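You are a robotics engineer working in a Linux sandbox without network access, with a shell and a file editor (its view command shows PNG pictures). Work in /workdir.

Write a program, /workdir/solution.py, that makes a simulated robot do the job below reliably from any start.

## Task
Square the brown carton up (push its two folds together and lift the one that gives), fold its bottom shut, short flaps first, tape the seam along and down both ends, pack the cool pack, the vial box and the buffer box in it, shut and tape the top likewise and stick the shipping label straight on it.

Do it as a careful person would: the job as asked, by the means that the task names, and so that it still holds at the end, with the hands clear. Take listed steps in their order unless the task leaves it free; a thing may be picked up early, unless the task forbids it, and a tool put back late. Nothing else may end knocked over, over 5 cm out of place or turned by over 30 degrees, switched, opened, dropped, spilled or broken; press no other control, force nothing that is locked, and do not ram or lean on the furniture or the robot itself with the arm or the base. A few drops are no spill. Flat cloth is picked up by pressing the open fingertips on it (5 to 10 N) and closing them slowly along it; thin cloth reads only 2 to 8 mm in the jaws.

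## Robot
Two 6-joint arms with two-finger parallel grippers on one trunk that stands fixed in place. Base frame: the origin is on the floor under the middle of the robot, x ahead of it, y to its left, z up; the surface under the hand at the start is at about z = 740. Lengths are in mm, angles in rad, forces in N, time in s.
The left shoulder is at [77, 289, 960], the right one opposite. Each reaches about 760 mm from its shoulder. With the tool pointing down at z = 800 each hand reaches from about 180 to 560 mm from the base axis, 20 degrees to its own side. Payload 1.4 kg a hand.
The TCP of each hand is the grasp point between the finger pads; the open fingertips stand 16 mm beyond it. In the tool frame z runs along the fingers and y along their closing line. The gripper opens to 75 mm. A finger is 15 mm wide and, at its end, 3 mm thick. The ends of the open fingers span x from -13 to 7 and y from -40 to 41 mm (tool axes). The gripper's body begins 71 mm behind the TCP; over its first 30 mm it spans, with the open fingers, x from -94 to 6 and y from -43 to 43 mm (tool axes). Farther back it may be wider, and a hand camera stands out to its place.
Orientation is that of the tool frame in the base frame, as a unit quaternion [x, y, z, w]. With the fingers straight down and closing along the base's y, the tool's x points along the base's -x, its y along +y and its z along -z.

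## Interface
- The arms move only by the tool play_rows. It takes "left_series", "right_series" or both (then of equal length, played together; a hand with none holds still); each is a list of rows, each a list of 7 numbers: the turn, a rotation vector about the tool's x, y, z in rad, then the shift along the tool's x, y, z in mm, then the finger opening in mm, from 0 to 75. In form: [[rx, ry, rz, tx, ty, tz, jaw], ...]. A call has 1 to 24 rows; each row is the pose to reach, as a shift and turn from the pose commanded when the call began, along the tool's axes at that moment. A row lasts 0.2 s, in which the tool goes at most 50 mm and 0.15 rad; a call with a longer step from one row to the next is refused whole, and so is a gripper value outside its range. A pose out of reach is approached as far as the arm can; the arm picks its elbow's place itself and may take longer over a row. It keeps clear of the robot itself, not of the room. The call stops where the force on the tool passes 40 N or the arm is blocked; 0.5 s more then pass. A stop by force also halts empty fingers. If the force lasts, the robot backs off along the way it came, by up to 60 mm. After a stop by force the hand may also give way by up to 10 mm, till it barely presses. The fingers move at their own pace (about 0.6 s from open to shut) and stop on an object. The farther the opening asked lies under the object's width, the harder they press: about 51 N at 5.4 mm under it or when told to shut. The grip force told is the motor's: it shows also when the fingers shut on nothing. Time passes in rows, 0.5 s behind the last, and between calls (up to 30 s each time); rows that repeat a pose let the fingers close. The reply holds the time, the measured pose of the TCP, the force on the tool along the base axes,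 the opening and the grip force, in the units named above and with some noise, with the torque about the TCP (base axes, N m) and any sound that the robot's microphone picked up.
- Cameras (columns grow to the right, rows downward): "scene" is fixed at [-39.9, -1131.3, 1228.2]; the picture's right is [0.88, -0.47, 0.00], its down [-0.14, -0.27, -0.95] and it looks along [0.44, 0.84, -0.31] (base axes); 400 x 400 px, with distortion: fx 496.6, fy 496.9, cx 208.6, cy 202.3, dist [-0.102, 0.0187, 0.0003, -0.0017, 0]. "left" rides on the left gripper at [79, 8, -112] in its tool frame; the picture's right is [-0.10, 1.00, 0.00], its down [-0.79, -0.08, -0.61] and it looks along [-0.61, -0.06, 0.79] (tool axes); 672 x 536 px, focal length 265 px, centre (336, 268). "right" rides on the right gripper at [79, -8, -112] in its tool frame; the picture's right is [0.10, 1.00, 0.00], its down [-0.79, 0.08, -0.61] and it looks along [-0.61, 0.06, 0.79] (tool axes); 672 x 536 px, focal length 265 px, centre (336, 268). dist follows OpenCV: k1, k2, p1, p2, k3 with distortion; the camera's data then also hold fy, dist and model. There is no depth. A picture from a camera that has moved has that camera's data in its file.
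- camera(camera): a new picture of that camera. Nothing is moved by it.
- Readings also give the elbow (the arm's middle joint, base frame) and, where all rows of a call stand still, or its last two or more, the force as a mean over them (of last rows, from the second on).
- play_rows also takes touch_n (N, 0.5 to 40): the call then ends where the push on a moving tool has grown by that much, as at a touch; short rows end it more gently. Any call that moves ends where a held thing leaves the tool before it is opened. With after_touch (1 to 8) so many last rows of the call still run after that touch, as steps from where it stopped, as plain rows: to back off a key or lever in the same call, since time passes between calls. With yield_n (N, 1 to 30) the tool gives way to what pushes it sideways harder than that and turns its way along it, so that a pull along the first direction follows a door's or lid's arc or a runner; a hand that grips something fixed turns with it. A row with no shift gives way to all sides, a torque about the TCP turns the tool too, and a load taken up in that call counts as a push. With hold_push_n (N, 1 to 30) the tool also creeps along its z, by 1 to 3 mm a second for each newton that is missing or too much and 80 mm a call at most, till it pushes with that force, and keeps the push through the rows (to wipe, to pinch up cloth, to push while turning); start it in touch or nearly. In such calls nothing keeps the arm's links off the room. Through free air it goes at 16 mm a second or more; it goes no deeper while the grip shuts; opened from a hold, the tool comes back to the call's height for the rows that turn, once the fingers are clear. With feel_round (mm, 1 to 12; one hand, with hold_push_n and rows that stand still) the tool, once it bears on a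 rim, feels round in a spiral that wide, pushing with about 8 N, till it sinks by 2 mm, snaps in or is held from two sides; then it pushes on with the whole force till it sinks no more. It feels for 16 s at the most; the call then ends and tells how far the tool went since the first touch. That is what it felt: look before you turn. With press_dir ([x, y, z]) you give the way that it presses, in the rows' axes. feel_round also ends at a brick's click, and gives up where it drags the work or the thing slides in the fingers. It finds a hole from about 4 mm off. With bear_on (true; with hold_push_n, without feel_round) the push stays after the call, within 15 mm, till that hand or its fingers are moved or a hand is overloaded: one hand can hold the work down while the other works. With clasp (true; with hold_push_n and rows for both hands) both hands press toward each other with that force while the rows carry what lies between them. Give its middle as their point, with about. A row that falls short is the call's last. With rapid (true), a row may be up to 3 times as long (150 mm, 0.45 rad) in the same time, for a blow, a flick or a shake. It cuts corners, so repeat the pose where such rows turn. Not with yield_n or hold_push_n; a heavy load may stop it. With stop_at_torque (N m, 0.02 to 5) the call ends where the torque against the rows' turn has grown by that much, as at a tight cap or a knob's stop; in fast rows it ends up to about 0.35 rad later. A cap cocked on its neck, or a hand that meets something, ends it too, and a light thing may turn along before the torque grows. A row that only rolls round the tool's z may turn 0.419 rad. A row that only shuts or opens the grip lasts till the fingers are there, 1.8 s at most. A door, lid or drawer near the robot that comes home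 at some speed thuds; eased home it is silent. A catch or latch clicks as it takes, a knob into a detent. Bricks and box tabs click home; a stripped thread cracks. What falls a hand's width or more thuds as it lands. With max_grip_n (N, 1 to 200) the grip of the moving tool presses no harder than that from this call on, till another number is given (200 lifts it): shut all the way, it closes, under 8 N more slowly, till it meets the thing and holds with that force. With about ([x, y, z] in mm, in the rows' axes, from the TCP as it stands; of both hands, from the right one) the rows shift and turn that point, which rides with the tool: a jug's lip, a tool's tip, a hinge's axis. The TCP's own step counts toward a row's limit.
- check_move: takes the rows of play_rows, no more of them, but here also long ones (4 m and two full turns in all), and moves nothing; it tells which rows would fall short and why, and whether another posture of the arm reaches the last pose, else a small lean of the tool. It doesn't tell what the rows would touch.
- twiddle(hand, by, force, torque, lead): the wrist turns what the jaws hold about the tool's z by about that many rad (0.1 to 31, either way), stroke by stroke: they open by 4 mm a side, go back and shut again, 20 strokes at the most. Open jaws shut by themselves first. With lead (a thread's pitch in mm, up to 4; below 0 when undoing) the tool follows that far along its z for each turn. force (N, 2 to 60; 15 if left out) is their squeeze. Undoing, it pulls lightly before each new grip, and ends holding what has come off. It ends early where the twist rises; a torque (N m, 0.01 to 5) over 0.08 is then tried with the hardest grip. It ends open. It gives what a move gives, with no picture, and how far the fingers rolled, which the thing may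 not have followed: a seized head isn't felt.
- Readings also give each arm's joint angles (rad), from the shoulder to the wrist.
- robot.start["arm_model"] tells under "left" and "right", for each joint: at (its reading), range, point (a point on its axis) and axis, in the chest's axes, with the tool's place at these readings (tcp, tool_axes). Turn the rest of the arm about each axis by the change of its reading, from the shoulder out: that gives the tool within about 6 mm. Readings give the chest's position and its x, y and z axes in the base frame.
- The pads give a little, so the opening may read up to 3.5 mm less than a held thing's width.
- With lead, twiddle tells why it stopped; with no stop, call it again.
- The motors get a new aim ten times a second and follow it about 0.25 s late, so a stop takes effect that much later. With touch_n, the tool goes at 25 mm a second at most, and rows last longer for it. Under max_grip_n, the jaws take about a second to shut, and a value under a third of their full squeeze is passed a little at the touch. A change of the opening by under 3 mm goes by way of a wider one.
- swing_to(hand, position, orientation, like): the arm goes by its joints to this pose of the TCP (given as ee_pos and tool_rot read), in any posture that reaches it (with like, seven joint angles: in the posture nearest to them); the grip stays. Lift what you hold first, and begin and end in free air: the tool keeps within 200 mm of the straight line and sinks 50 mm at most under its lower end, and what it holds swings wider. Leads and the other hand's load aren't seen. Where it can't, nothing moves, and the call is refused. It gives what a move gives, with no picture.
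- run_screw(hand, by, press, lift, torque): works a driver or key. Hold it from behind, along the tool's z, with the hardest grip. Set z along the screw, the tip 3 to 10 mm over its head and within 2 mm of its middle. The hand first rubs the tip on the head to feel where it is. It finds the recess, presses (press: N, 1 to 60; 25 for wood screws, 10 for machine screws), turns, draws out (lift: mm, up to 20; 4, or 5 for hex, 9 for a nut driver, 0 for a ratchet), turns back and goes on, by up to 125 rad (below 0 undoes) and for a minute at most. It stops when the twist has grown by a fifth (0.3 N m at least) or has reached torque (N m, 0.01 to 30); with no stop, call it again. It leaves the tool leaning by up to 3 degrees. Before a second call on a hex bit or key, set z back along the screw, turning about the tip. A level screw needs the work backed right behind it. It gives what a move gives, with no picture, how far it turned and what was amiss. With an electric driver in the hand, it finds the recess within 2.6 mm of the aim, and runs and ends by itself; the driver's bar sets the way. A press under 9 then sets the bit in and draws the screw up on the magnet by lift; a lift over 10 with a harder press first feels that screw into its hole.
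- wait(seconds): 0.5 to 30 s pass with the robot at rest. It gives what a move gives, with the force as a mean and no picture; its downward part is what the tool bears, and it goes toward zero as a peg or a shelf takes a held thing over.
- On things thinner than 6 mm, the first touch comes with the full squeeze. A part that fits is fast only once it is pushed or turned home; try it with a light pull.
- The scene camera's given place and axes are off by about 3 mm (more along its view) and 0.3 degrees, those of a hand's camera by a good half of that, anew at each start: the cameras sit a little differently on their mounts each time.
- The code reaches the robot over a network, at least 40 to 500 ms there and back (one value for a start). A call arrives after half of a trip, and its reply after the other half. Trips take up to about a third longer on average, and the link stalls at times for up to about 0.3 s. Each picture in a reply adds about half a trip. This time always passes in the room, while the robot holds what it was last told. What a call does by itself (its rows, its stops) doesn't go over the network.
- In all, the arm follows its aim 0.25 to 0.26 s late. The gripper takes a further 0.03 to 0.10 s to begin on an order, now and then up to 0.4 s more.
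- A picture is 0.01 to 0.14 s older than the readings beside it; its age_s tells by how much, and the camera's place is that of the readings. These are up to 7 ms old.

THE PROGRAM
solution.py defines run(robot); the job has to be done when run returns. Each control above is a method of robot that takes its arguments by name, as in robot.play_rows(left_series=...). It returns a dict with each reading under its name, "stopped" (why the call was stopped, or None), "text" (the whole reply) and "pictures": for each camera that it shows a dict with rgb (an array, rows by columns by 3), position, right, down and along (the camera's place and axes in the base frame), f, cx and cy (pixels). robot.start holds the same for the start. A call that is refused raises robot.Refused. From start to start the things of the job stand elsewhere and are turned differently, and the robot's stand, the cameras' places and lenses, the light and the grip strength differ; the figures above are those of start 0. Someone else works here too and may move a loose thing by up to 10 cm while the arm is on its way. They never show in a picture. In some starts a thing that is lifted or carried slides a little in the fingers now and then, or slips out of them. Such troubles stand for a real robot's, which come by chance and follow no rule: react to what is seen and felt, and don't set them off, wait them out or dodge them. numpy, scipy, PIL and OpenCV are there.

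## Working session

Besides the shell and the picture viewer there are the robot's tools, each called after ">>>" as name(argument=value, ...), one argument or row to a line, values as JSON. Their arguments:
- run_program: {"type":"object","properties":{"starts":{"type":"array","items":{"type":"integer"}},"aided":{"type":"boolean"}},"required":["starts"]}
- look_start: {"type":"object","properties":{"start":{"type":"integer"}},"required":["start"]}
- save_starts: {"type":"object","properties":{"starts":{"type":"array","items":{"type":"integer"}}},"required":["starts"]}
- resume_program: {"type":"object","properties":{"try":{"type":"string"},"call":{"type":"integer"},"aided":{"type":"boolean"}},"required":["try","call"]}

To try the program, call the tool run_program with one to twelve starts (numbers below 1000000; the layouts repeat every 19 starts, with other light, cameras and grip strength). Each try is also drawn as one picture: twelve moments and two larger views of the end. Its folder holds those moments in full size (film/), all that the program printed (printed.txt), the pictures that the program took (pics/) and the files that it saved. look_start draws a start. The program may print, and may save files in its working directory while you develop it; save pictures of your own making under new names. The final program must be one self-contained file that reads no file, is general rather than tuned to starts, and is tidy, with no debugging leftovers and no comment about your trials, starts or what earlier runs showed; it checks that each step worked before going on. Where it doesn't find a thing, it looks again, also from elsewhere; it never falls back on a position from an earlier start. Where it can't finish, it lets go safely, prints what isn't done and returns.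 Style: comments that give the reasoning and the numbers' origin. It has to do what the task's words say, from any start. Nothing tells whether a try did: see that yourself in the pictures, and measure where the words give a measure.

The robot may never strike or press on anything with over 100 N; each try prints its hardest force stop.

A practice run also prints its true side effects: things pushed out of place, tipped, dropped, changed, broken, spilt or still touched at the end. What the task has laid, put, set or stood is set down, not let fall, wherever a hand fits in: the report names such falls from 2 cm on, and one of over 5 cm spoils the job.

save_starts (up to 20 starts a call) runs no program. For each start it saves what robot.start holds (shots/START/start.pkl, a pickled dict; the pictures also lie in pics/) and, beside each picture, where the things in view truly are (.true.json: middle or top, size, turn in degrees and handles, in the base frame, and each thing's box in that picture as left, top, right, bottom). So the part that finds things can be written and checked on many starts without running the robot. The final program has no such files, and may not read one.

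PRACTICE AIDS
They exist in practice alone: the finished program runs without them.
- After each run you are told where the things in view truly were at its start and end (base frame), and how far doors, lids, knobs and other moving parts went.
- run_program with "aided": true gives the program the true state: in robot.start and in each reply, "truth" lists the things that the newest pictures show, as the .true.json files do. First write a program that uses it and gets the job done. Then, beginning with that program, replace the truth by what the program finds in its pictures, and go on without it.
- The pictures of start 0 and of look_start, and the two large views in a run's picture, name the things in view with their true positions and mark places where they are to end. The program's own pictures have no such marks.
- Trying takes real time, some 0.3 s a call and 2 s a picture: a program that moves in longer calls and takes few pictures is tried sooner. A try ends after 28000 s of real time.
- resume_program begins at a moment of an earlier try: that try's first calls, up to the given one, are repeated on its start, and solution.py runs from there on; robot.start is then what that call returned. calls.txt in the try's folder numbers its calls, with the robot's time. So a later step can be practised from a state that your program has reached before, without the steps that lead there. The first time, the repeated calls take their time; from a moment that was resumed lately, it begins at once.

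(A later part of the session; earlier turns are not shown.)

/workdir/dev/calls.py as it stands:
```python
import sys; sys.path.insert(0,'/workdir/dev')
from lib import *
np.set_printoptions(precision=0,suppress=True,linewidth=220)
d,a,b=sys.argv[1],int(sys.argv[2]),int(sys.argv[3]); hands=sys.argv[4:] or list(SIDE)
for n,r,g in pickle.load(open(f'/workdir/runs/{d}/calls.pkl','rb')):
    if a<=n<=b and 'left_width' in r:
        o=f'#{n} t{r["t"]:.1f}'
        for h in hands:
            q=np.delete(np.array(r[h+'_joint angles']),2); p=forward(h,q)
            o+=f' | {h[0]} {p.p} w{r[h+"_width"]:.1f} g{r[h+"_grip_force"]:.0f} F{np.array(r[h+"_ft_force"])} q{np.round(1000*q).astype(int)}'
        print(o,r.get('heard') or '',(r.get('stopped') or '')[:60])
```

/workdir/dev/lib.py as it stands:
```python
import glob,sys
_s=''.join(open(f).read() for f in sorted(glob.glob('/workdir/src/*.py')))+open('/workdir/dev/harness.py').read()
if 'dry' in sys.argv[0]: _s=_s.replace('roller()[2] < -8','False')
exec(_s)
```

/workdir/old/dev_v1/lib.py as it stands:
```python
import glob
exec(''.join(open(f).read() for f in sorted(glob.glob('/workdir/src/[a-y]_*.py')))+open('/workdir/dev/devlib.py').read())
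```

>>> run_program(
  starts=[70,63,72,67,44,73,54,55],
  aided=true,
)

```text
start 70: the program ran to its end; ended at 2271 s after 1303 calls; force stops 1, the hardest at 40 N; side effects: none; picture: runs/085_start70/film.png
truly, at the start (base frame, mm): brown carton middle [487.0, -41.0, 742.0], turned -93.0 degrees; cool pack middle [504.0, 305.0, 752.0], turned -142.0 degrees; brown carton inside top [442.0, -39.0, 818.0], turned -93.0 degrees; vial box middle [403.0, 155.0, 760.0], turned -135.0 degrees; buffer box middle [676.0, -153.0, 758.0], turned 75.0 degrees; shipping label middle [697.0, -350.0, 815.0], turned -123.0 degrees; brown carton back bottom flap middle [391.0, -187.0, 751.0], turned to 0.0 degrees (shut 90.0, open 0.0); brown carton left bottom flap middle [404.0, -2.0, 748.0], turned to 0.0 degrees (shut 90.0, open 0.0); brown carton front bottom flap middle [398.0, -37.0, 742.0], turned to 0.0 degrees (shut 90.0, open 0.0); brown carton back wall middle [480.0, -191.0, 751.0], turned to 178.0 degrees (shut 90.0, open 0.0); brown carton left wall middle [488.0, -6.0, 748.0], turned to 2.0 degrees (shut 90.0, open 0.0); brown carton back top flap middle [569.0, -195.0, 751.0], turned to 0.0 degrees (shut 90.0, open 0.0); brown carton left top flap middle [573.0, -10.0, 748.0], turned to 0.0 degrees (shut 90.0, open 0.0); brown carton front top flap middle [576.0, -45.0, 742.0], turned to 0.0 degrees (shut 90.0, open 0.0); red tape gun middle [486.0, -410.0, 769.0], turned 8.0 degrees
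truly, at the end (base frame, mm): brown carton middle [295.0, 16.0, 792.0], turned 90.0 degrees; cool pack middle [504.0, 305.0, 752.0], turned -142.0 degrees; vial box middle [351.0, 337.0, 760.0], turned 180.0 degrees; buffer box middle [676.0, -153.0, 758.0], turned 75.0 degrees; shipping label middle [697.0, -350.0, 815.0], turned -123.0 degrees; red tape gun middle [486.0, -409.0, 769.0], turned 8.0 degrees; brown carton right top flap middle [371.0, 128.0, 877.0], turned to 1.4 degrees (shut 90.0, open 0.0); brown carton left top flap middle [372.0, -93.0, 877.0], turned to 1.5 degrees (shut 90.0, open 0.0); brown carton right wall middle [372.0, 129.0, 792.0], turned to 89.2 degrees (shut 90.0, open 0.0); brown carton left wall middle [372.0, -94.0, 792.0], turned to 89.2 degrees (shut 90.0, open 0.0); brown carton front top flap middle [295.0, 16.0, 881.0], turned to 0.7 degrees (shut 90.0, open 0.0); brown carton back top flap middle [449.0, 18.0, 881.0], turned to -1.3 degrees (shut 90.0, open 0.0)
truly, parts that move: brown carton back bottom flap turns from 90 (shut) to 0 (open) degrees: 0 at the start, -0.2 to 90.6 on the way, 90.1 at the end; brown carton left bottom flap turns from 90 (shut) to 0 (open) degrees: 0 at the start, 0 to 141.1 on the way, 90 at the end; brown carton front bottom flap turns from 90 (shut) to 0 (open) degrees: 0 at the start, 0 to 90.5 on the way, 90.3 at the end; brown carton back wall turns from 90 (shut) to 0 (open) degrees: 178 at the start, 45 to 178 on the way, 90.8 at the end; brown carton left wall turns from 90 (shut) to 0 (open) degrees: 2 at the start, 2 to 135 on the way, 89.2 at the end; brown carton back top flap turns from 90 (shut) to 0 (open) degrees: 0 at the start, -1.3 to 2.3 on the way, -1.3 at the end;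 brown carton left top flap turns from 90 (shut) to 0 (open) degrees: 0 at the start, 0 to 5.1 on the way, 1.5 at the end; brown carton front top flap turns from 90 (shut) to 0 (open) degrees: 0 at the start, -3.2 to 0.8 on the way, 0.7 at the end
The carton is packed, taped and labelled.

start 63: the program ran to its end; ended at 1549 s after 868 calls; force stops 0; side effects: none; picture: runs/085_start63/film.png
truly, at the start (base frame, mm): brown carton middle [365.0, -142.0, 742.0], turned -105.0 degrees; cool pack middle [276.0, 215.0, 752.0], turned 59.0 degrees; brown carton inside top [321.0, -131.0, 818.0], turned -105.0 degrees; vial box middle [282.0, 71.0, 760.0], turned 60.0 degrees; buffer box middle [427.0, 134.0, 758.0], turned 61.0 degrees; shipping label middle [538.0, -436.0, 815.0], turned -101.0 degrees; brown carton back top flap middle [413.0, -310.0, 751.0], turned to 0.0 degrees (shut 90.0, open 0.0); brown carton back wall middle [327.0, -288.0, 751.0], turned to 178.0 degrees (shut 90.0, open 0.0); brown carton back bottom flap middle [241.0, -265.0, 751.0], turned to 0.0 degrees (shut 90.0, open 0.0); brown carton front top flap middle [451.0, -165.0, 742.0], turned to 0.0 degrees (shut 90.0, open 0.0); brown carton left top flap middle [456.0, -130.0, 748.0], turned to 0.0 degrees (shut 90.0, open 0.0); brown carton left wall middle [373.0, -108.0, 748.0], turned to 2.0 degrees (shut 90.0, open 0.0); brown carton front bottom flap middle [279.0, -120.0, 742.0], turned to 0.0 degrees (shut 90.0, open 0.0); brown carton left bottom flap middle [291.0, -87.0, 748.0], turned to 0.0 degrees (shut 90.0, open 0.0); red tape gun middle [337.0, -520.0, 769.0], turned 0.0 degrees; label feeder middle [563.0, -441.0, 777.0], turned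 -101.0 degrees
truly, at the end (base frame, mm): brown carton middle [294.0, 23.0, 792.0], turned 88.0 degrees; cool pack middle [276.0, 215.0, 752.0], turned 59.0 degrees; brown carton inside top [370.0, 21.0, 748.0], turned 88.0 degrees; vial box middle [256.0, -457.0, 760.0], turned 41.0 degrees; buffer box middle [500.0, 234.0, 758.0], turned -90.0 degrees; shipping label middle [538.0, -436.0, 815.0], turned -101.0 degrees; red tape gun middle [399.0, -417.0, 767.0], turned 100.0 degrees; label feeder middle [563.0, -441.0, 777.0], turned -101.0 degrees; brown carton right top flap middle [374.0, 135.0, 877.0], turned to 1.2 degrees (shut 90.0, open 0.0); brown carton right wall middle [374.0, 136.0, 792.0], turned to 87.6 degrees (shut 90.0, open 0.0); rotor bucket middle [475.0, -850.0, 784.0], turned -95.0 degrees; brown carton left top flap middle [367.0, -87.0, 877.0], turned to 1.4 degrees (shut 90.0, open 0.0); brown carton left wall middle [367.0, -88.0, 792.0], turned to 87.6 degrees (shut 90.0, open 0.0); brown carton front top flap middle [294.0, 23.0, 881.0], turned to 0.5 degrees (shut 90.0, open 0.0); brown carton right bottom flap middle [374.0, 98.0, 746.0], turned to 90.0 degrees (shut 90.0, open 0.0); brown carton back top flap middle [448.0, 25.0, 881.0], turned to -0.9 degrees (shut 90.0, open 0.0)
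truly, parts that move: brown carton back top flap turns from 90 (shut) to 0 (open) degrees: 0 at the start, -1 to 2.1 on the way, -0.9 at the end; brown carton back wall turns from 90 (shut) to 0 (open) degrees: 178 at the start, 45 to 178 on the way, 92.4 at the end; brown carton back bottom flap turns from 90 (shut) to 0 (open) degrees: 0 at the start, -0.8 to 90.3 on the way, 90 at the end; brown carton front top flap turns from 90 (shut) to 0 (open) degrees: 0 at the start, -1.4 to 0.8 on the way, 0.5 at the end; brown carton left top flap turns from 90 (shut) to 0 (open) degrees: 0 at the start, 0 to 3.6 on the way, 1.4 at the end; brown carton left wall turns from 90 (shut) to 0 (open) degrees: 2 at the start, 2 to 135 on the way, 87.6 at the end; brown carton front bottom flap turns from 90 (shut) to 0 (open) degrees: 0 at the start, 0 to 90.4 on the way, 90.3 at the end; brown carton left bottom flap turns from 90 (shut) to 0 (open) degrees: 0 at the start, 0 to 144.9 on the way, 90 at the end
dev stop

start 72: the program ran to its end; ended at 1970 s after 1080 calls; force stops 1, the hardest at 40 N; side effects: none; picture: runs/085_start72/film.png
truly, at the start (base frame, mm): brown carton middle [372.0, -136.0, 742.0], turned -69.0 degrees; cool pack middle [387.0, 201.0, 752.0], turned -125.0 degrees; brown carton inside top [330.0, -152.0, 818.0], turned -69.0 degrees; vial box middle [321.0, 57.0, 760.0], turned -23.0 degrees; buffer box middle [508.0, 124.0, 758.0], turned 127.0 degrees; shipping label middle [568.0, -421.0, 815.0], turned -88.0 degrees; brown carton back bottom flap middle [342.0, -308.0, 751.0], turned to 0.0 degrees (shut 90.0, open 0.0); brown carton front bottom flap middle [289.0, -167.0, 742.0], turned to 0.0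 degrees (shut 90.0, open 0.0); brown carton left bottom flap middle [280.0, -133.0, 748.0], turned to 0.0 degrees (shut 90.0, open 0.0); brown carton back wall middle [425.0, -276.0, 751.0], turned to 178.0 degrees (shut 90.0, open 0.0); brown carton left wall middle [359.0, -103.0, 748.0], turned to 2.0 degrees (shut 90.0, open 0.0); brown carton left top flap middle [439.0, -73.0, 748.0], turned to 0.0 degrees (shut 90.0, open 0.0); brown carton back top flap middle [508.0, -244.0, 751.0], turned to 0.0 degrees (shut 90.0, open 0.0); brown carton front top flap middle [455.0, -104.0, 742.0], turned to 0.0 degrees (shut 90.0, open 0.0); label feeder middle [594.0, -420.0, 777.0], turned -88.0 degrees; red tape gun middle [407.0, -591.0, 769.0], turned 13.0 degrees
truly, at the end (base frame, mm): brown carton middle [295.0, 24.0, 792.0], turned 90.0 degrees; cool pack middle [260.0, 240.0, 752.0], turned 90.0 degrees; vial box middle [550.0, 237.0, 760.0], turned 90.0 degrees; buffer box middle [554.0, 113.0, 758.0], turned 90.0 degrees; shipping label middle [569.0, -420.0, 815.0], turned -88.0 degrees; red tape gun middle [484.0, -393.0, 769.0], turned 75.0 degrees; label feeder middle [595.0, -419.0, 777.0], turned -88.0 degrees; brown carton right top flap middle [372.0, 136.0, 877.0], turned to -0.0 degrees (shut 90.0, open 0.0); brown carton right wall middle [372.0, 136.0, 792.0], turned to 89.7 degrees (shut 90.0, open 0.0); brown carton left top flap middle [371.0, -87.0, 877.0], turned to 1.4 degrees (shut 90.0, open 0.0); brown carton left wall middle [371.0, -88.0, 792.0], turned to 89.7 degrees (shut 90.0, open 0.0); rotor bucket middle [525.0, -850.0, 784.0], turned -95.0 degrees; brown carton front top flap middle [295.0, 24.0, 881.0], turned to 0.4 degrees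 (shut 90.0, open 0.0); brown carton left bottom flap middle [371.0, -50.0, 746.0], turned to 91.0 degrees (shut 90.0, open 0.0); leaflet middle [693.0, -69.0, 873.0], turned -92.0 degrees; brown carton back top flap middle [449.0, 24.0, 881.0], turned to -0.5 degrees (shut 90.0, open 0.0)
truly, parts that move: brown carton back bottom flap turns from 90 (shut) to 0 (open) degrees: 0 at the start, -0.7 to 90.7 on the way, 90.2 at the end; brown carton front bottom flap turns from 90 (shut) to 0 (open) degrees: 0 at the start, 0 to 90.7 on the way, 90.4 at the end; brown carton left bottom flap turns from 90 (shut) to 0 (open) degrees: 0 at the start, 0 to 144.2 on the way, 91 at the end; brown carton back wall turns from 90 (shut) to 0 (open) degrees: 178 at the start, 45 to 178 on the way, 90.3 at the end; brown carton left wall turns from 90 (shut) to 0 (open) degrees: 2 at the start, 2 to 135 on the way, 89.7 at the end; brown carton left top flap turns from 90 (shut) to 0 (open) degrees: 0 at the start, 0 to 3 on the way, 1.4 at the end; brown carton back top flap turns from 90 (shut) to 0 (open) degrees: 0 at the start, -0.5 to 3 on the way, -0.5 at the end; brown carton front top flap turns from 90 (shut) to 0 (open) degrees: 0 at the start, -3 to 0.4 on the way, 0.4 at the end
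dev stop

start 67: the program ran to its end; ended at 2106 s after 1032 calls; force stops 0; side effects: sh gun on the floor; picture: runs/085_start67/film.png
truly, at the start (base frame, mm): brown carton middle [467.0, -68.0, 742.0], turned -68.0 degrees; cool pack middle [454.0, 350.0, 752.0], turned 169.0 degrees; brown carton inside top [426.0, -85.0, 818.0], turned -68.0 degrees; vial box middle [449.0, 132.0, 760.0], turned 132.0 degrees; buffer box middle [587.0, 269.0, 758.0], turned 32.0 degrees; shipping label middle [700.0, -329.0, 815.0], turned -106.0 degrees; red tape gun middle [524.0, -495.0, 769.0], turned -1.0 degrees; brown carton right bottom flap middle [459.0, -271.0, 744.0], turned to -0.0 degrees (shut 90.0, open 0.0); brown carton back bottom flap middle [442.0, -240.0, 751.0], turned to 0.0 degrees (shut 90.0, open 0.0); rotor bucket middle [625.0, -750.0, 784.0], turned -95.0 degrees; brown carton back wall middle [524.0, -207.0, 751.0], turned to 178.0 degrees (shut 90.0, open 0.0)
truly, at the end (base frame, mm): brown carton middle [293.0, 44.0, 792.0], turned 89.0 degrees; cool pack middle [454.0, 350.0, 752.0], turned 169.0 degrees; vial box middle [332.0, 336.0, 760.0], turned -90.0 degrees; buffer box middle [587.0, 269.0, 758.0], turned 32.0 degrees; shipping label middle [700.0, -329.0, 815.0], turned -106.0 degrees; brown carton right top flap middle [373.0, 155.0, 877.0], turned to 0.3 degrees (shut 90.0, open 0.0); brown carton right wall middle [373.0, 155.0, 792.0], turned to 88.3 degrees (shut 90.0, open 0.0); brown carton front top flap middle [294.0, 43.0, 881.0], turned to 1.1 degrees (shut 90.0, open 0.0); brown carton back top flap middle [448.0, 44.0, 881.0], turned to -1.3 degrees (shut 90.0, open 0.0); brown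 carton back wall middle [447.0, 44.0, 792.0], turned to 91.7 degrees (shut 90.0, open 0.0); brown carton back bottom flap middle [409.0, 45.0, 742.0], turned to 90.0 degrees (shut 90.0, open 0.0); brown carton left top flap middle [367.0, -67.0, 877.0], turned to 1.3 degrees (shut 90.0, open 0.0); brown carton left bottom flap middle [367.0, -30.0, 746.0], turned to 90.0 degrees (shut 90.0, open 0.0); brown carton left wall middle [367.0, -68.0, 792.0], turned to 88.3 degrees (shut 90.0, open 0.0)
truly, parts that move: brown carton right bottom flap turns from 90 (shut) to 0 (open) degrees: -0 at the start, -0 to 143.9 on the way, 90 at the end; brown carton back bottom flap turns from 90 (shut) to 0 (open) degrees: 0 at the start, -1 to 90.6 on the way, 90 at the end; brown carton back wall turns from 90 (shut) to 0 (open) degrees: 178 at the start, 45 to 178 on the way, 91.7 at the end; brown carton front bottom flap turns from 90 (shut) to 0 (open) degrees: 0 at the start, 0 to 90.4 on the way, 90.3 at the end; brown carton left bottom flap turns from 90 (shut) to 0 (open) degrees: 0 at the start, 0 to 144.5 on the way, 90 at the end; brown carton back top flap turns from 90 (shut) to 0 (open) degrees: 0 at the start, -2 to 3.2 on the way, -1.3 at the end; brown carton left wall turns from 90 (shut) to 0 (open) degrees: 2 at the start, 2 to 135 on the way, 88.3 at the end; brown carton front top flap turns from 90 (shut) to 0 (open) degrees: 0 at the start, -3.2 to 1.1 on the way, 1.1 at the end
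dev stop

start 44: the program ran to its end; ended at 2056 s after 1191 calls; force stops 0; side effects: none; picture: runs/085_start44/film.png
truly, at the start (base frame, mm): brown carton middle [365.0, -142.0, 742.0], turned -105.0 degrees; cool pack middle [276.0, 215.0, 752.0], turned 59.0 degrees; brown carton inside top [321.0, -131.0, 818.0], turned -105.0 degrees; vial box middle [282.0, 71.0, 760.0], turned 60.0 degrees; buffer box middle [427.0, 134.0, 758.0], turned 61.0 degrees; shipping label middle [538.0, -436.0, 815.0], turned -101.0 degrees; brown carton front bottom flap middle [279.0, -120.0, 742.0], turned to 0.0 degrees (shut 90.0, open 0.0); brown carton back bottom flap middle [241.0, -265.0, 751.0], turned to 0.0 degrees (shut 90.0, open 0.0); brown carton left bottom flap middle [291.0, -87.0, 748.0], turned to 0.0 degrees (shut 90.0, open 0.0); brown carton back wall middle [327.0, -288.0, 751.0], turned to 178.0 degrees (shut 90.0, open 0.0); brown carton left wall middle [373.0, -108.0, 748.0], turned to 2.0 degrees (shut 90.0, open 0.0); brown carton right bottom flap middle [236.0, -300.0, 744.0], turned to -0.0 degrees (shut 90.0, open 0.0); brown carton front top flap middle [451.0, -165.0, 742.0], turned to 0.0 degrees (shut 90.0, open 0.0); brown carton left top flap middle [456.0, -130.0, 748.0], turned to 0.0 degrees (shut 90.0, open 0.0); brown carton back top flap middle [413.0, -310.0, 751.0], turned to 0.0 degrees (shut 90.0, open 0.0); leaflet middle [640.0, -85.0, 873.0], turned -98.0 degrees
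truly, at the end (base frame, mm): brown carton middle [293.0, 24.0, 792.0], turned 90.0 degrees; cool pack middle [276.0, 215.0, 752.0], turned 59.0 degrees; vial box middle [572.0, 240.0, 760.0], turned 89.0 degrees; buffer box middle [501.0, 235.0, 758.0], turned -90.0 degrees; shipping label middle [538.0, -436.0, 815.0], turned -101.0 degrees; red tape gun middle [451.0, -298.0, 769.0], turned 81.0 degrees; label feeder middle [563.0, -441.0, 777.0], turned -101.0 degrees; brown carton left top flap middle [369.0, -88.0, 877.0], turned to 1.5 degrees (shut 90.0, open 0.0); brown carton left wall middle [370.0, -89.0, 793.0], turned to 90.3 degrees (shut 90.0, open 0.0); brown carton right top flap middle [370.0, 135.0, 877.0], turned to 0.0 degrees (shut 90.0, open 0.0); leaflet middle [641.0, -85.0, 873.0], turned -98.0 degrees; brown carton left bottom flap middle [370.0, -51.0, 746.0], turned to 90.8 degrees (shut 90.0, open 0.0); brown carton right wall middle [370.0, 135.0, 793.0], turned to 90.3 degrees (shut 90.0, open 0.0); brown carton back top flap middle [447.0, 22.0, 882.0], turned to -1.3 degrees (shut 90.0, open 0.0); brown carton back wall middle [447.0, 22.0, 793.0], turned to 89.7 degrees (shut 90.0, open 0.0); brown carton back bottom flap middle [409.0, 22.0, 742.0], turned to 89.9 degrees (shut 90.0, open 0.0)
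truly, parts that move: brown carton front bottom flap turns from 90 (shut) to 0 (open) degrees: 0 at the start, 0 to 90.6 on the way, 90.4 at the end; brown carton back bottom flap turns from 90 (shut) to 0 (open) degrees: 0 at the start, -0.6 to 90.7 on the way, 89.9 at the end; brown carton left bottom flap turns from 90 (shut) to 0 (open) degrees: 0 at the start, 0 to 143.8 on the way, 90.8 at the end; brown carton back wall turns from 90 (shut) to 0 (open) degrees: 178 at the start, 45 to 178 on the way, 89.7 at the end; brown carton left wall turns from 90 (shut) to 0 (open) degrees: 2 at the start, 2 to 135 on the way, 90.3 at the end; brown carton right bottom flap turns from 90 (shut) to 0 (open) degrees: -0 at the start, -0 to 146.4 on the way, 91 at the end; brown carton front top flap turns from 90 (shut) to 0 (open) degrees: 0 at the start, -2.5 to 0.7 on the way, 0.7 at the end; brown carton left top flap turns from 90 (shut) to 0 (open) degrees: 0 at the start, 0 to 1.9 on the way, 1.5 at the end
dev stop

start 73: the program ran to its end; ended at 2163 s after 943 calls; force stops 0; side effects: sh gun on the floor; picture: runs/085_start73/film.png
truly, at the start (base frame, mm): brown carton middle [427.0, -33.0, 742.0], turned -91.0 degrees; cool pack middle [492.0, 188.0, 752.0], turned -75.0 degrees; brown carton inside top [383.0, -31.0, 818.0], turned -91.0 degrees; vial box middle [369.0, 183.0, 760.0], turned 97.0 degrees; buffer box middle [597.0, 214.0, 758.0], turned -46.0 degrees; shipping label middle [680.0, -328.0, 815.0], turned -94.0 degrees; brown carton back bottom flap middle [335.0, -180.0, 751.0], turned to 0.0 degrees (shut 90.0, open 0.0); brown carton right bottom flap middle [338.0, -216.0, 744.0], turned to -0.0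 degrees (shut 90.0, open 0.0); brown carton back wall middle [424.0, -182.0, 751.0], turned to 178.0 degrees (shut 90.0, open 0.0); brown carton front bottom flap middle [339.0, -30.0, 742.0], turned to 0.0 degrees (shut 90.0, open 0.0); brown carton right wall middle [423.0, -218.0, 744.0], turned to 2.0 degrees (shut 90.0, open 0.0); brown carton left bottom flap middle [343.0, 5.0, 748.0], turned to 0.0 degrees (shut 90.0, open 0.0); brown carton left wall middle [428.0, 3.0, 748.0], turned to 2.0 degrees (shut 90.0, open 0.0); brown carton back top flap middle [513.0, -184.0, 751.0], turned to 0.0 degrees (shut 90.0, open 0.0); brown carton right top flap middle [508.0, -219.0, 744.0], turned to -0.0 degrees (shut 90.0, open 0.0); brown carton front top flap middle [516.0, -35.0, 742.0], turned to 0.0 degrees (shut 90.0, open 0.0)
truly, at the end (base frame, mm): brown carton middle [293.0, 16.0, 792.0], turned 90.0 degrees; cool pack middle [477.0, 299.0, 752.0], turned -45.0 degrees; vial box middle [341.0, 353.0, 760.0], turned 90.0 degrees; buffer box middle [597.0, 214.0, 758.0], turned -46.0 degrees; shipping label middle [680.0, -328.0, 815.0], turned -94.0 degrees; brown carton right top flap middle [369.0, 128.0, 877.0], turned to 0.9 degrees (shut 90.0, open 0.0); brown carton right wall middle [369.0, 128.0, 792.0], turned to 89.5 degrees (shut 90.0, open 0.0); brown carton front top flap middle [293.0, 16.0, 881.0], turned to 1.1 degrees (shut 90.0, open 0.0); brown carton front bottom flap middle [331.0, 16.0, 742.0], turned to 90.3 degrees (shut 90.0, open 0.0); brown carton back top flap middle [447.0, 17.0, 881.0], turned to -1.3 degrees (shut 90.0, open 0.0); brown carton back wall middle [446.0, 17.0, 792.0], turned to 90.5 degrees (shut 90.0, open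 0.0); brown carton back bottom flap middle [408.0, 17.0, 742.0], turned to 90.2 degrees (shut 90.0, open 0.0); brown carton left top flap middle [370.0, -95.0, 877.0], turned to 1.4 degrees (shut 90.0, open 0.0); brown carton left bottom flap middle [370.0, -57.0, 746.0], turned to 90.0 degrees (shut 90.0, open 0.0); brown carton left wall middle [370.0, -95.0, 792.0], turned to 89.5 degrees (shut 90.0, open 0.0)
truly, parts that move: brown carton back bottom flap turns from 90 (shut) to 0 (open) degrees: 0 at the start, -0.9 to 90.7 on the way, 90.2 at the end; brown carton right bottom flap turns from 90 (shut) to 0 (open) degrees: -0 at the start, -0 to 142.9 on the way, 90 at the end; brown carton back wall turns from 90 (shut) to 0 (open) degrees: 178 at the start, 45 to 178 on the way, 90.5 at the end; brown carton front bottom flap turns from 90 (shut) to 0 (open) degrees: 0 at the start, 0 to 90.6 on the way, 90.3 at the end; brown carton right wall turns from 90 (shut) to 0 (open) degrees: 2 at the start, 2 to 135 on the way, 89.5 at the end; brown carton left bottom flap turns from 90 (shut) to 0 (open) degrees: 0 at the start, 0 to 141.8 on the way, 90 at the end; brown carton left wall turns from 90 (shut) to 0 (open) degrees: 2 at the start, 2 to 135 on the way, 89.5 at the end; brown carton back top flap turns from 90 (shut) to 0 (open) degrees: 0 at the start, -1.3 to 3.1 on the way, -1.3 at the end
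dev stop

start 54: the program ran to its end; ended at 1232 s after 551 calls; force stops 0; side effects: sh gun on the floor; picture: runs/085_start54/film.png
truly, at the start (base frame, mm): brown carton middle [427.0, -33.0, 742.0], turned -91.0 degrees; cool pack middle [492.0, 188.0, 752.0], turned -75.0 degrees; brown carton inside top [383.0, -31.0, 818.0], turned -91.0 degrees; vial box middle [369.0, 183.0, 760.0], turned 97.0 degrees; buffer box middle [597.0, 214.0, 758.0], turned -46.0 degrees; shipping label middle [680.0, -328.0, 815.0], turned -94.0 degrees; brown carton front bottom flap middle [339.0, -30.0, 742.0], turned to 0.0 degrees (shut 90.0, open 0.0); brown carton back bottom flap middle [335.0, -180.0, 751.0], turned to 0.0 degrees (shut 90.0, open 0.0); brown carton left bottom flap middle [343.0, 5.0, 748.0], turned to 0.0 degrees (shut 90.0, open 0.0); brown carton back wall middle [424.0, -182.0, 751.0], turned to 178.0 degrees (shut 90.0, open 0.0); brown carton left wall middle [428.0, 3.0, 748.0], turned to 2.0 degrees (shut 90.0, open 0.0); brown carton left top flap middle [513.0, 1.0, 748.0], turned to 0.0 degrees (shut 90.0, open 0.0); brown carton front top flap middle [516.0, -35.0, 742.0], turned to 0.0 degrees (shut 90.0, open 0.0); brown carton back top flap middle [513.0, -184.0, 751.0], turned to 0.0 degrees (shut 90.0, open 0.0)
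truly, at the end (base frame, mm): brown carton middle [294.0, 16.0, 792.0], turned 89.0 degrees; cool pack middle [475.0, 300.0, 752.0], turned -45.0 degrees; brown carton inside top [371.0, 15.0, 748.0], turned 89.0 degrees; vial box middle [345.0, 351.0, 760.0], turned 90.0 degrees; buffer box middle [597.0, 214.0, 758.0], turned -46.0 degrees; shipping label middle [680.0, -328.0, 815.0], turned -94.0 degrees; brown carton right top flap middle [373.0, 128.0, 877.0], turned to 0.0 degrees (shut 90.0, open 0.0); brown carton right wall middle [374.0, 128.0, 792.0], turned to 88.7 degrees (shut 90.0, open 0.0); brown carton front top flap middle [295.0, 16.0, 881.0], turned to 0.7 degrees (shut 90.0, open 0.0); brown carton right bottom flap middle [374.0, 90.0, 746.0], turned to 90.0 degrees (shut 90.0, open 0.0); brown carton front bottom flap middle [333.0, 16.0, 742.0], turned to 90.3 degrees (shut 90.0, open 0.0); brown carton back top flap middle [449.0, 17.0, 881.0], turned to -1.3 degrees (shut 90.0, open 0.0); brown carton back wall middle [448.0, 17.0, 792.0], turned to 91.3 degrees (shut 90.0, open 0.0); brown carton back bottom flap middle [410.0, 17.0, 742.0], turned to 90.1 degrees (shut 90.0, open 0.0); brown carton left top flap middle [369.0, -95.0, 877.0], turned to 1.0 degrees (shut 90.0, open 0.0); brown carton left bottom flap middle [369.0, -57.0, 746.0], turned to 90.0 degrees (shut 90.0, open 0.0)
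truly, parts that move: brown carton front bottom flap turns from 90 (shut) to 0 (open) degrees: 0 at the start, 0 to 90.5 on the way, 90.3 at the end; brown carton back bottom flap turns from 90 (shut) to 0 (open) degrees: 0 at the start, -0.8 to 90.7 on the way, 90.1 at the end; brown carton left bottom flap turns from 90 (shut) to 0 (open) degrees: 0 at the start, 0 to 143.6 on the way, 90 at the end; brown carton back wall turns from 90 (shut) to 0 (open) degrees: 178 at the start, 45 to 178 on the way, 91.3 at the end; brown carton left wall turns from 90 (shut) to 0 (open) degrees: 2 at the start, 2 to 135 on the way, 88.7 at the end; brown carton left top flap turns from 90 (shut) to 0 (open) degrees: 0 at the start, 0 to 1 on the way, 1 at the end; brown carton front top flap turns from 90 (shut) to 0 (open) degrees: 0 at the start, -3.3 to 0.7 on the way, 0.7 at the end; brown carton back top flap turns from 90 (shut) to 0 (open) degrees: 0 at the start, -1.4 to 3.1 on the way, -1.3 at the end
dev stop

start 55: the program ran to its end; ended at 817 s after 484 calls; force stops 0; side effects: none; picture: runs/085_start55/film.png
truly, at the start (base frame, mm): brown carton middle [393.0, -149.0, 742.0], turned -77.0 degrees; cool pack middle [232.0, 78.0, 752.0], turned 159.0 degrees; brown carton inside top [350.0, -159.0, 818.0], turned -77.0 degrees; vial box middle [474.0, 169.0, 760.0], turned 21.0 degrees; buffer box middle [362.0, 43.0, 758.0], turned -100.0 degrees; shipping label middle [538.0, -459.0, 815.0], turned -87.0 degrees; brown carton back bottom flap middle [340.0, -315.0, 751.0], turned to 0.0 degrees (shut 90.0, open 0.0); brown carton front bottom flap middle [307.0, -169.0, 742.0], turned to 0.0 degrees (shut 90.0, open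 0.0); brown carton left bottom flap middle [302.0, -134.0, 748.0], turned to 0.0 degrees (shut 90.0, open 0.0); brown carton right bottom flap middle [352.0, -348.0, 744.0], turned to -0.0 degrees (shut 90.0, open 0.0); brown carton back wall middle [427.0, -295.0, 751.0], turned to 178.0 degrees (shut 90.0, open 0.0); brown carton left wall middle [385.0, -115.0, 748.0], turned to 2.0 degrees (shut 90.0, open 0.0); brown carton right wall middle [435.0, -329.0, 744.0], turned to 2.0 degrees (shut 90.0, open 0.0); brown carton left top flap middle [468.0, -95.0, 748.0], turned to 0.0 degrees (shut 90.0, open 0.0); brown carton back top flap middle [514.0, -275.0, 751.0], turned to 0.0 degrees (shut 90.0, open 0.0); brown carton front top flap middle [480.0, -129.0, 742.0], turned to 0.0 degrees (shut 90.0, open 0.0)
truly, at the end (base frame, mm): brown carton middle [379.0, -2.0, 742.0], turned -88.0 degrees; cool pack middle [260.0, -501.0, 752.0], turned -135.0 degrees; buffer box middle [309.0, 241.0, 758.0], turned -90.0 degrees; shipping label middle [539.0, -459.0, 815.0], turned -87.0 degrees; red tape gun middle [462.0, -385.0, 769.0], turned 71.0 degrees; label feeder middle [565.0, -458.0, 777.0], turned -87.0 degrees; brown carton right top flap middle [468.0, -109.0, 819.0], turned to -0.0 degrees (shut 90.0, open 0.0); brown carton right wall middle [383.0, -113.0, 819.0], turned to 90.7 degrees (shut 90.0, open 0.0); brown carton left wall middle [374.0, 111.0, 819.0], turned to 90.7 degrees (shut 90.0, open 0.0); brown carton left bottom flap middle [290.0, 107.0, 819.0], turned to 0.0 degrees (shut 90.0, open 0.0); brown carton right bottom flap middle [298.0, -116.0, 819.0], turned to 0.0 degrees (shut 90.0, open 0.0); rotor bucket middle [475.0, -850.0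, 784.0], turned -95.0 degrees; brown carton left top flap middle [459.0, 114.0, 819.0], turned to 0.0 degrees (shut 90.0, open 0.0); brown carton back wall middle [379.0, 0.0, 895.0], turned to 89.3 degrees (shut 90.0, open 0.0); brown carton back bottom flap middle [290.0, -3.0, 895.0], turned to 0.0 degrees (shut 90.0, open 0.0)
truly, parts that move: brown carton back bottom flap turns from 90 (shut) to 0 (open) degrees: 0 at the start, 0 to 0 on the way, 0 at the end; brown carton front bottom flap turns from 90 (shut) to 0 (open) degrees: 0 at the start, 0 to 0.1 on the way, 0.1 at the end; brown carton left bottom flap turns from 90 (shut) to 0 (open) degrees: 0 at the start, 0 to 0 on the way, 0 at the end; brown carton right bottom flap turns from 90 (shut) to 0 (open) degrees: -0 at the start, -0 to -0 on the way, 0 at the end; brown carton back wall turns from 90 (shut) to 0 (open) degrees: 178 at the start, 45 to 178 on the way, 89.3 at the end; brown carton left wall turns from 90 (shut) to 0 (open) degrees: 2 at the start, 2 to 135 on the way, 90.7 at the end; brown carton right wall turns from 90 (shut) to 0 (open) degrees: 2 at the start, 2 to 135 on the way, 90.7 at the end; brown carton left top flap turns from 90 (shut) to 0 (open) degrees: 0 at the start, 0 to 0 on the way, 0 at the end
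dev stop
```

```bash
cd /workdir; for s in 70 63 72 67 44 73 54 55; do echo "== $s"; grep "HAUL\|FAILED\|RECOVERED\|STOPPED\|> haul\|DROP" runs/085_start$s/log.txt | grep -v "FAILED dropped" | sed 's/  */ /g' | cut -c1-170; done
```

```text
== 70
#167 t313 > haul tape gun 
#174 t322 STOPPED stopped in row 4 (right hand): the force on the tool passed its limit at 40 N (the readings are from after the stop); the commanded pose is now the meas
#176 t323 FAILED the move was stopped: stopped in row 4 (right hand): the force on the tool passed its limit at 40 N (the readings are from after the stop); the commanded
#407 t769 DROP [ 422.8 -429.3 967.8] 0
#469 t870 RECOVERED
#485 t892 DROP [ 382.4 -277.2 1077.1] 1
#599 t1102 RECOVERED
#611 t1124 DROP [ 391.2 -328.4 1057. ] 0
#644 t1172 RECOVERED
#660 t1198 DROP [ 401.2 -387.9 1006.1] 0
#777 t1411 RECOVERED
#793 t1435 DROP [ 428.3 -454.3 938.8] 0
#856 t1534 RECOVERED
#870 t1554 DROP [ 389.3 -240.7 1097.6] 1
#1000 t1802 RECOVERED
#1016 t1826 DROP [ 412.3 -402.3 987.7] 0
#1078 t1928 RECOVERED
#1091 t1944 DROP [ 404.5 -377.1 1014.2] 0
#1153 t2044 RECOVERED
#1166 t2060 DROP [ 421. -442.7 952.5] 0
#1227 t2158 RECOVERED
#1242 t2177 DROP [ 405.8 -369. 1019.4] 0
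#1276 t2229 RECOVERED
== 63
#162 t262 FAILED the tape gun cannot be taken take_gun:2118 < station_gun:2792 < make_room:2836 < square_up:2880
#244 t408 > haul tape gun 
#256 t425 HAUL [19.4 72.4 0. ] [21.7 76. -0.2] 0.8688743607302908
#513 t918 DROP [ 390.2 -216. 1147.8] 2
#692 t1236 FAILED the tape gun has fallen where it cannot be picked up recover_gun:2785 < drop_test:3168
#868 t1549 FAILED the tape gun has fallen where it cannot be picked up recover_gun:2785 < drop_test:3168
== 72
#103 t201 STOPPED stopped in row 8 (left hand): the held thing left the tool; the commanded pose is now the measured one
#105 t203 FAILED the move was stopped: stopped in row 8 (left hand): the held thing left the tool; the commanded pose is now the measured one play:434 < play:643 < travel
#257 t477 > haul tape gun 
#269 t497 HAUL [65. 37.5 0. ] [75.3 41.7 -0.1] 0.6651964871433178
#523 t1023 DROP [ 368.5 -376.4 1008.9] 0
#535 t1040 > haul tape gun 
#542 t1051 STOPPED stopped in row 4 (right hand): the force on the tool passed its limit at 40 N (the readings are from after the stop); the commanded pose is now the mea
#544 t1053 FAILED the move was stopped: stopped in row 4 (right hand): the force on the tool passed its limit at 40 N (the readings are from after the stop); the commande
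#556 t1071 > haul tape gun 
#593 t1133 RECOVERED
#607 t1157 DROP [ 346.9 -426.9 967.4] 0
#665 t1272 RECOVERED
#681 t1301 DROP [ 390.7 -215.3 1157.2] 2
#737 t1408 RECOVERED
#751 t1435 DROP [ 381.4 -325. 1057.5] 0
#810 t1528 RECOVERED
#823 t1553 DROP [ 387.4 -323.5 1060. ] 0
#953 t1762 FAILED the tape gun has fallen where it cannot be picked up recover_gun:2785 < drop_test:3168
#1080 t1970 FAILED the tape gun has fallen where it cannot be picked up recover_gun:2785 < drop_test:3168
== 67
#83 t170 STOPPED stopped in row 3 (left hand): the held thing left the tool; the commanded pose is now the measured one
#85 t172 FAILED the move was stopped: stopped in row 3 (left hand): the held thing left the tool; the commanded pose is now the measured one play:434 < move:438 < pick:16
#203 t400 > haul tape gun 
#215 t420 HAUL [65. 37.5 0. ] [68.8 41.5 -0.1] 0.7011583053358253
#454 t921 DROP [ 390.4 -326.5 1050.7] 0
#484 t972 RECOVERED
#499 t998 DROP [ 404.7 -408. 981.8] 0
#562 t1116 RECOVERED
#574 t1135 DROP [ 388.5 -228.7 1122.4] 2
#626 t1247 STOPPED stopped in row 12 (right hand): the held thing left the tool; the commanded pose is now the measured one
#628 t1249 FAILED the move was stopped: stopped in row 12 (right hand): the held thing left the tool; the commanded pose is now the measured one play:434 < play:643 < tra
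#743 t1474 RECOVERED
#760 t1504 DROP [ 394. -272.6 1087.6] 1
#786 t1555 STOPPED stopped in row 11 (right hand): the held thing left the tool; the commanded pose is now the measured one
#788 t1557 FAILED the move was stopped: stopped in row 11 (right hand): the held thing left the tool; the commanded pose is now the measured one play:434 < play:643 < tra
#846 t1665 RECOVERED
#860 t1693 DROP [ 388.2 -214.6 1158.6] 2
#921 t1808 RECOVERED
#937 t1832 DROP [ 383. -213.6 1161.2] 2
#983 t1962 FAILED the tape gun is not to be seen search:1531 < recover_gun:2776 < drop_test:3168
#1032 t2105 FAILED the tape gun is not to be seen search:1531 < recover_gun:2776 < drop_test:3168
== 44
#104 t197 > haul vial box
#218 t405 > haul tape gun 
#229 t423 HAUL [75. 0. 0.] [93.4 -7. -0.2] 4.5880689727754875
#534 t1047 STOPPED stopped in row 15 (right hand): the held thing left the tool; the commanded pose is now the measured one
#536 t1049 FAILED the move was stopped: stopped in row 15 (right hand): the held thing left the tool; the commanded pose is now the measured one play:434 < move:438 < dro
#591 t1131 RECOVERED
#606 t1151 DROP [ 363.4 -359.4 1025.2] 0
#647 t1211 FAILED a hand does not get to its place settle:465 < _set:3113 < pick:1656 < roll_gun:2760 < recover_gun:2782 < drop_test:3168
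#688 t1274 FAILED a hand does not get to its place settle:465 < _set:3113 < pick:1656 < roll_gun:2760 < recover_gun:2782 < drop_test:3168
#774 t1410 FAILED a hand does not get to its place settle:465 < _set:3113 < pick:1656 < roll_gun:2760 < recover_gun:2782 < drop_test:3168
#896 t1602 FAILED the tape gun has fallen where it cannot be picked up recover_gun:2785 < drop_test:3168
#952 t1688 FAILED a hand does not get to its place settle:465 < _set:3113 < pick:1656 < roll_gun:2760 < recover_gun:2782 < drop_test:3168
#1062 t1856 FAILED a hand does not get to its place settle:465 < _set:3113 < pick:1656 < roll_gun:2760 < recover_gun:2782 < drop_test:3168
#1191 t2056 FAILED the tape gun has fallen where it cannot be picked up recover_gun:2785 < drop_test:3168
== 73
#97 t216 FAILED the tape gun has slipped out check_hold:1673 < pick:1667 < take_gun:2116 < station_gun:2792 < make_room:2836 < square_up:2880
#98 t217 STOPPED stopped in row 1 (right hand): the held thing left the tool; the commanded pose is now the measured one
#232 t500 > haul tape gun 
#245 t524 HAUL [75. 0. 0.] [82.2 -0.6 -0.2] 2.9487218450610393
#490 t1096 DROP [ 396.2 -367.3 1013.9] 0
#552 t1223 RECOVERED
#568 t1250 DROP [ 388. -281.6 1077. ] 1
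#672 t1482 FAILED the tape gun has slipped out check_hold:1673 < pick:1667 < take_gun:2116 < station_gun:2792 < drop_test:3168
#702 t1540 RECOVERED
#716 t1568 DROP [ 406.8 -421.3 970.5] 0
#831 t1826 RECOVERED
#848 t1861 DROP [ 386.7 -221.7 1143.5] 2
#894 t2006 FAILED the tape gun is not to be seen search:1531 < recover_gun:2776 < drop_test:3168
#943 t2162 FAILED the tape gun is not to be seen search:1531 < recover_gun:2776 < drop_test:3168
== 54
#188 t382 > haul tape gun 
#200 t402 HAUL [75. 0. 0.] [83.7 -0.7 -0.1] 1.886497018073388
#456 t950 DROP [ 390.9 -261.9 1079.6] 1
#502 t1084 FAILED the tape gun is not to be seen search:1531 < recover_gun:2776 < drop_test:3168
#551 t1232 FAILED the tape gun is not to be seen search:1531 < recover_gun:2776 < drop_test:3168
== 55
#219 t402 > haul tape gun 
#231 t419 HAUL [53. 53. 0.] [58.5 60.7 -0.3] 1.0321754201117956
#357 t617 FAILED the tape gun has fallen where it cannot be picked up recover_gun:2785 < haul_test:3165
#484 t817 FAILED the tape gun has fallen where it cannot be picked up recover_gun:2785 < haul_test:3160
```

```bash
cd /workdir && lg(){ awk -v a=$2 -v b=$3 '{n=substr($1,2)+0; if(n>=a && n<=b) print}' runs/085_start$1/log.txt | sed 's/  */ /g' | grep -v "> search" | cut -c1-175; }; echo 55; lg 55 219 290; echo 63; lg 63 513 600; echo 72; lg 72 823 890; python3 dev/calls.py 085_start70 171 176 right
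```

```text
55
#219 t402 = refind tape gun (from 219) [ 401.2 -446.6] 69.6° s0.95 | err [-2.8 -1.6] -0.4°
#219 t402 > haul tape gun 
#221 t404 confirm tape gun s0.96 [0.1 0.9] s0.96 [0.1 0.9] || err [-2.8 -1.6] -0.4°
#231 t419 = refind tape gun (from 231) [ 459.7 -385.9] 70.6° s0.96 | err [-2.3 -0.9] -0.4°
#231 t419 = haul True
#231 t419 HAUL [53. 53. 0.] [58.5 60.7 -0.3] 1.0321754201117956
#231 t419 > recover_gun 
#235 t425 = search [ 459.5 -385.9] 70.6° s0.96 | err [-2.5 -0.9] -0.4°
#239 t431 = search [ 459.3 -385.7] 70.7° s0.95 | err [-2.7 -0.7] -0.3°
#239 t431 > roll_gun 
#239 t431 > pick tape gun right [-84. -18. 29.]@0 60.0
#241 t437 = refind tape gun (from 241) side [ 458.9 -383.8] 70.7° s0.83 | true {'centre': [462.0, -385.0, 769.0], 'yaw': 71.0, 'tilt': 0}
#246 t441 confirm tape gun s0.80 [ 0.7 -1.3] s0.80 [ 0.7 -1.4] || true {'centre': [462.0, -
#249 t446 = pick False
#249 t446 = roll_gun True
#253 t454 = search [ 459.6 -386.1] 70.7° s0.96 | err [-2.4 -1.1] -0.3°
#257 t459 = search [ 459.4 -385.9] 70.7° s0.97 | err [-2.6 -0.9] -0.3°
#257 t459 > roll_gun 
#257 t459 > pick tape gun right [-84. -18. 29.]@0 60.0
#259 t465 = refind tape gun (from 259) side [ 458.7 -383.9] 70.7° s0.84 | true {'centre': [462.0, -385.0, 769.0], 'yaw': 71.0, 'tilt': 0}
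#264 t470 confirm tape gun s0.81 [ 0.8 -1.6] s0.80 [ 0.7 -1.7] || true {'centre': [462.0, -
#267 t475 = pick False
#267 t475 = roll_gun True
#271 t482 = search [ 459.5 -385.8] 70.6° s0.95 | err [-2.5 -0.8] -0.4°
#275 t488 = search [ 459.4 -385.8] 70.7° s0.96 | err [-2.6 -0.8] -0.3°
#275 t488 > roll_gun 
#275 t488 > pick tape gun right [-84. -18. 29.]@0 60.0
#277 t494 = refind tape gun (from 277) side [ 459.5 -384.3] 70.8° s0.85 | true {'centre': [462.0, -385.0, 769.0], 'yaw': 71.0, 'tilt': 0}
#282 t498 confirm tape gun s0.81 [ 0.2 -1. ] s0.81 [ 0.1 -1.1] || true {'centre': [462.0, -
#285 t503 = pick False
#285 t503 = roll_gun True
#289 t510 = search [ 459.4 -386. ] 70.6° s0.96 | err [-2.6 -1. ] -0.4°
63
#513 t918 DROP [ 390.2 -216. 1147.8] 2
#514 t920 heard thud
#515 t921 FAILED dropped drop_test:3174
#515 t921 > let_go 
#517 t926 > recover_gun 
#521 t930 = search hub [ 374.3 -376.4] 120.5° s0.44 | true {'centre': [374.0, -372.0, 767.0], 'yaw': 120.0, 'tilt': 176}
#525 t940 = search hub [ 375.7 -377.3] 118.9° s0.37 | true {'centre': [374.0, -372.0, 767.0], 'yaw': 120.0, 'tilt': 176}
#525 t940 > roll_gun 
#525 t940 > pick tape gun right [-64. 18. 29.]@0 60.0
#527 t950 = refind tape gun (from 527) hub [ 373.8 -373.8] 119.7° s0.56 | true {'centre': [374.0, -372.0, 767.0], 'yaw': 120.0, 'tilt': 176}
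#531 t954 confirm tape gun s0.53 [0.1 0.2] s0.54 [0.5 0.5] || true {'centre': [374.0, -
#537 t962 = pick True
#537 t962 > put right [ 400. -420. 740.]@100 60.0
#545 t972 = roll_gun True
#549 t978 = search hub [ 403.1 -421.8] 99.0° s0.48 | true {'centre': [401.0, -418.0, 767.0], 'yaw': 100.0, 'tilt': 176}
#553 t988 = search hub [ 403.3 -422.2] 99.0° s0.46 | true {'centre': [401.0, -418.0, 767.0], 'yaw': 100.0, 'tilt': 176}
#553 t988 > roll_gun 
#553 t988 > pick tape gun right [-64. 18. 29.]@0 60.0
#555 t998 = refind tape gun (from 555) hub [ 401.2 -421.2] 100.1° s0.56 | true {'centre': [401.0, -418.0, 767.0], 'yaw': 100.0, 'tilt': 176}
#559 t1001 confirm tape gun s0.54 [-0.3 -0. ] s0.54 [0.1 0.1] || true {'centre': [401.0, -
#564 t1009 = pick True
#564 t1009 > put right [ 400. -420. 740.]@100 60.0
#571 t1017 = roll_gun True
#575 t1024 = search hub [ 401.3 -423. ] 98.7° s0.47 | true {'centre': [400.0, -419.0, 767.0], 'yaw': 100.0, 'tilt': 176}
#579 t1032 = search hub [ 401.1 -423.1] 98.6° s0.45 | true {'centre': [400.0, -419.0, 767.0], 'yaw': 100.0, 'tilt': 176}
#579 t1032 > roll_gun 
#579 t1032 > pick tape gun right [-64. 18. 29.]@0 60.0
#581 t1040 = refind tape gun (from 581) hub [ 400.7 -421.3] 99.4° s0.56 | true {'centre': [400.0, -419.0, 767.0], 'yaw': 100.0, 'tilt': 176}
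#586 t1044 confirm tape gun s0.53 [-1.4 -0.5] s0.53 [-1.4 -0.5] || true {'centre': [400.0, -
#590 t1050 = pick True
#590 t1050 > put right [ 400. -420. 740.]@100 60.0
#597 t1059 = roll_gun True
72
#823 t1553 DROP [ 387.4 -323.5 1060. ] 0
#824 t1555 heard thud
#825 t1556 FAILED dropped drop_test:3174
#825 t1556 > let_go 
#827 t1562 > recover_gun 
#831 t1566 = search [ 483.7 -394.5] 74.8° s0.95 | err [-0.3 -1.5] -0.2°
#835 t1572 = search [ 483.3 -394.4] 74.6° s0.95 | err [-0.7 -1.4] -0.4°
#835 t1572 > roll_gun 
#835 t1572 > pick tape gun right [-64. -18. 29.]@0 60.0
#837 t1578 = refind tape gun (from 837) side [ 480.7 -392.8] 74.7° s0.76 | true {'centre': [484.0, -393.0, 769.0], 'yaw': 75.0, 'tilt': 0}
#842 t1583 confirm tape gun s0.57 [0.5 0.8] s0.61 [0.6 1.6] || true {'centre': [484.0, -
#845 t1588 = pick False
#845 t1588 = roll_gun True
#849 t1595 = search [ 482.9 -394.4] 74.7° s0.96 | err [-1.1 -1.4] -0.3°
#853 t1601 = search [ 483.2 -394.4] 74.7° s0.96 | err [-0.8 -1.4] -0.3°
#853 t1601 > roll_gun 
#853 t1601 > pick tape gun right [-64. -18. 29.]@0 60.0
#855 t1607 = refind tape gun (from 855) side [ 481.2 -393.2] 74.7° s0.74 | true {'centre': [484.0, -393.0, 769.0], 'yaw': 75.0, 'tilt': 0}
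#860 t1612 confirm tape gun s0.57 [-0.1 1.2] s0.60 [-0.1 3. ] || true {'centre': [484.0, -
#863 t1618 = pick False
#863 t1618 = roll_gun True
#867 t1625 = search [ 483. -394.4] 74.7° s0.96 | err [-1. -1.4] -0.3°
#871 t1631 = search [ 483.2 -394.5] 74.7° s0.96 | err [-0.8 -1.5] -0.3°
#871 t1631 > roll_gun 
#871 t1631 > pick tape gun right [-64. -18. 29.]@0 60.0
#873 t1637 = refind tape gun (from 873) side [ 480.9 -392.8] 74.7° s0.75 | true {'centre': [484.0, -393.0, 769.0], 'yaw': 75.0, 'tilt': 0}
#878 t1642 confirm tape gun s0.63 [0.3 1. ] s0.62 [0.3 2.1] || true {'centre': [484.0, -
#881 t1647 = pick False
#881 t1647 = roll_gun True
#885 t1654 = search [ 483. -394.5] 74.7° s0.95 | err [-1. -1.5] -0.3°
#889 t1660 = search [ 483.1 -394.2] 74.7° s0.95 | err [-0.9 -1.2] -0.3°
#889 t1660 > roll_gun 
#889 t1660 > pick tape gun right [-64. -18. 29.]@0 60.0
#171 t318.2 | r [ 441. -470.  826.] w21.7 g0 F[-8.  2.  0.] q[-408  628 1607  675 1574  -96]  
#172 t319.3 | r [ 445. -473.  830.] w21.7 g0 F[-2.  0. -2.] q[-412  627 1593  675 1574  -93]  
#173 t320.3 | r [ 443. -471.  827.] w21.7 g0 F[ 4. -3. -1.] q[-408  625 1609  668 1574  -94]  
#174 t321.6 | r [ 442. -471.  814.] w21.7 g0 F[0. 0. 0.] q[-410  651 1621  637 1573  -94]  stopped in row 4 (right hand): the force on the tool passed 
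#175 t322.4 | r [ 442. -471.  814.] w21.7 g0 F[1. 0. 1.] q[-410  651 1620  637 1573  -94]  
#176 t323.2 | r [ 442. -471.  814.] w21.7 g0 F[-1.  1.  0.] q[-410  651 1620  637 1573  -94]  
```

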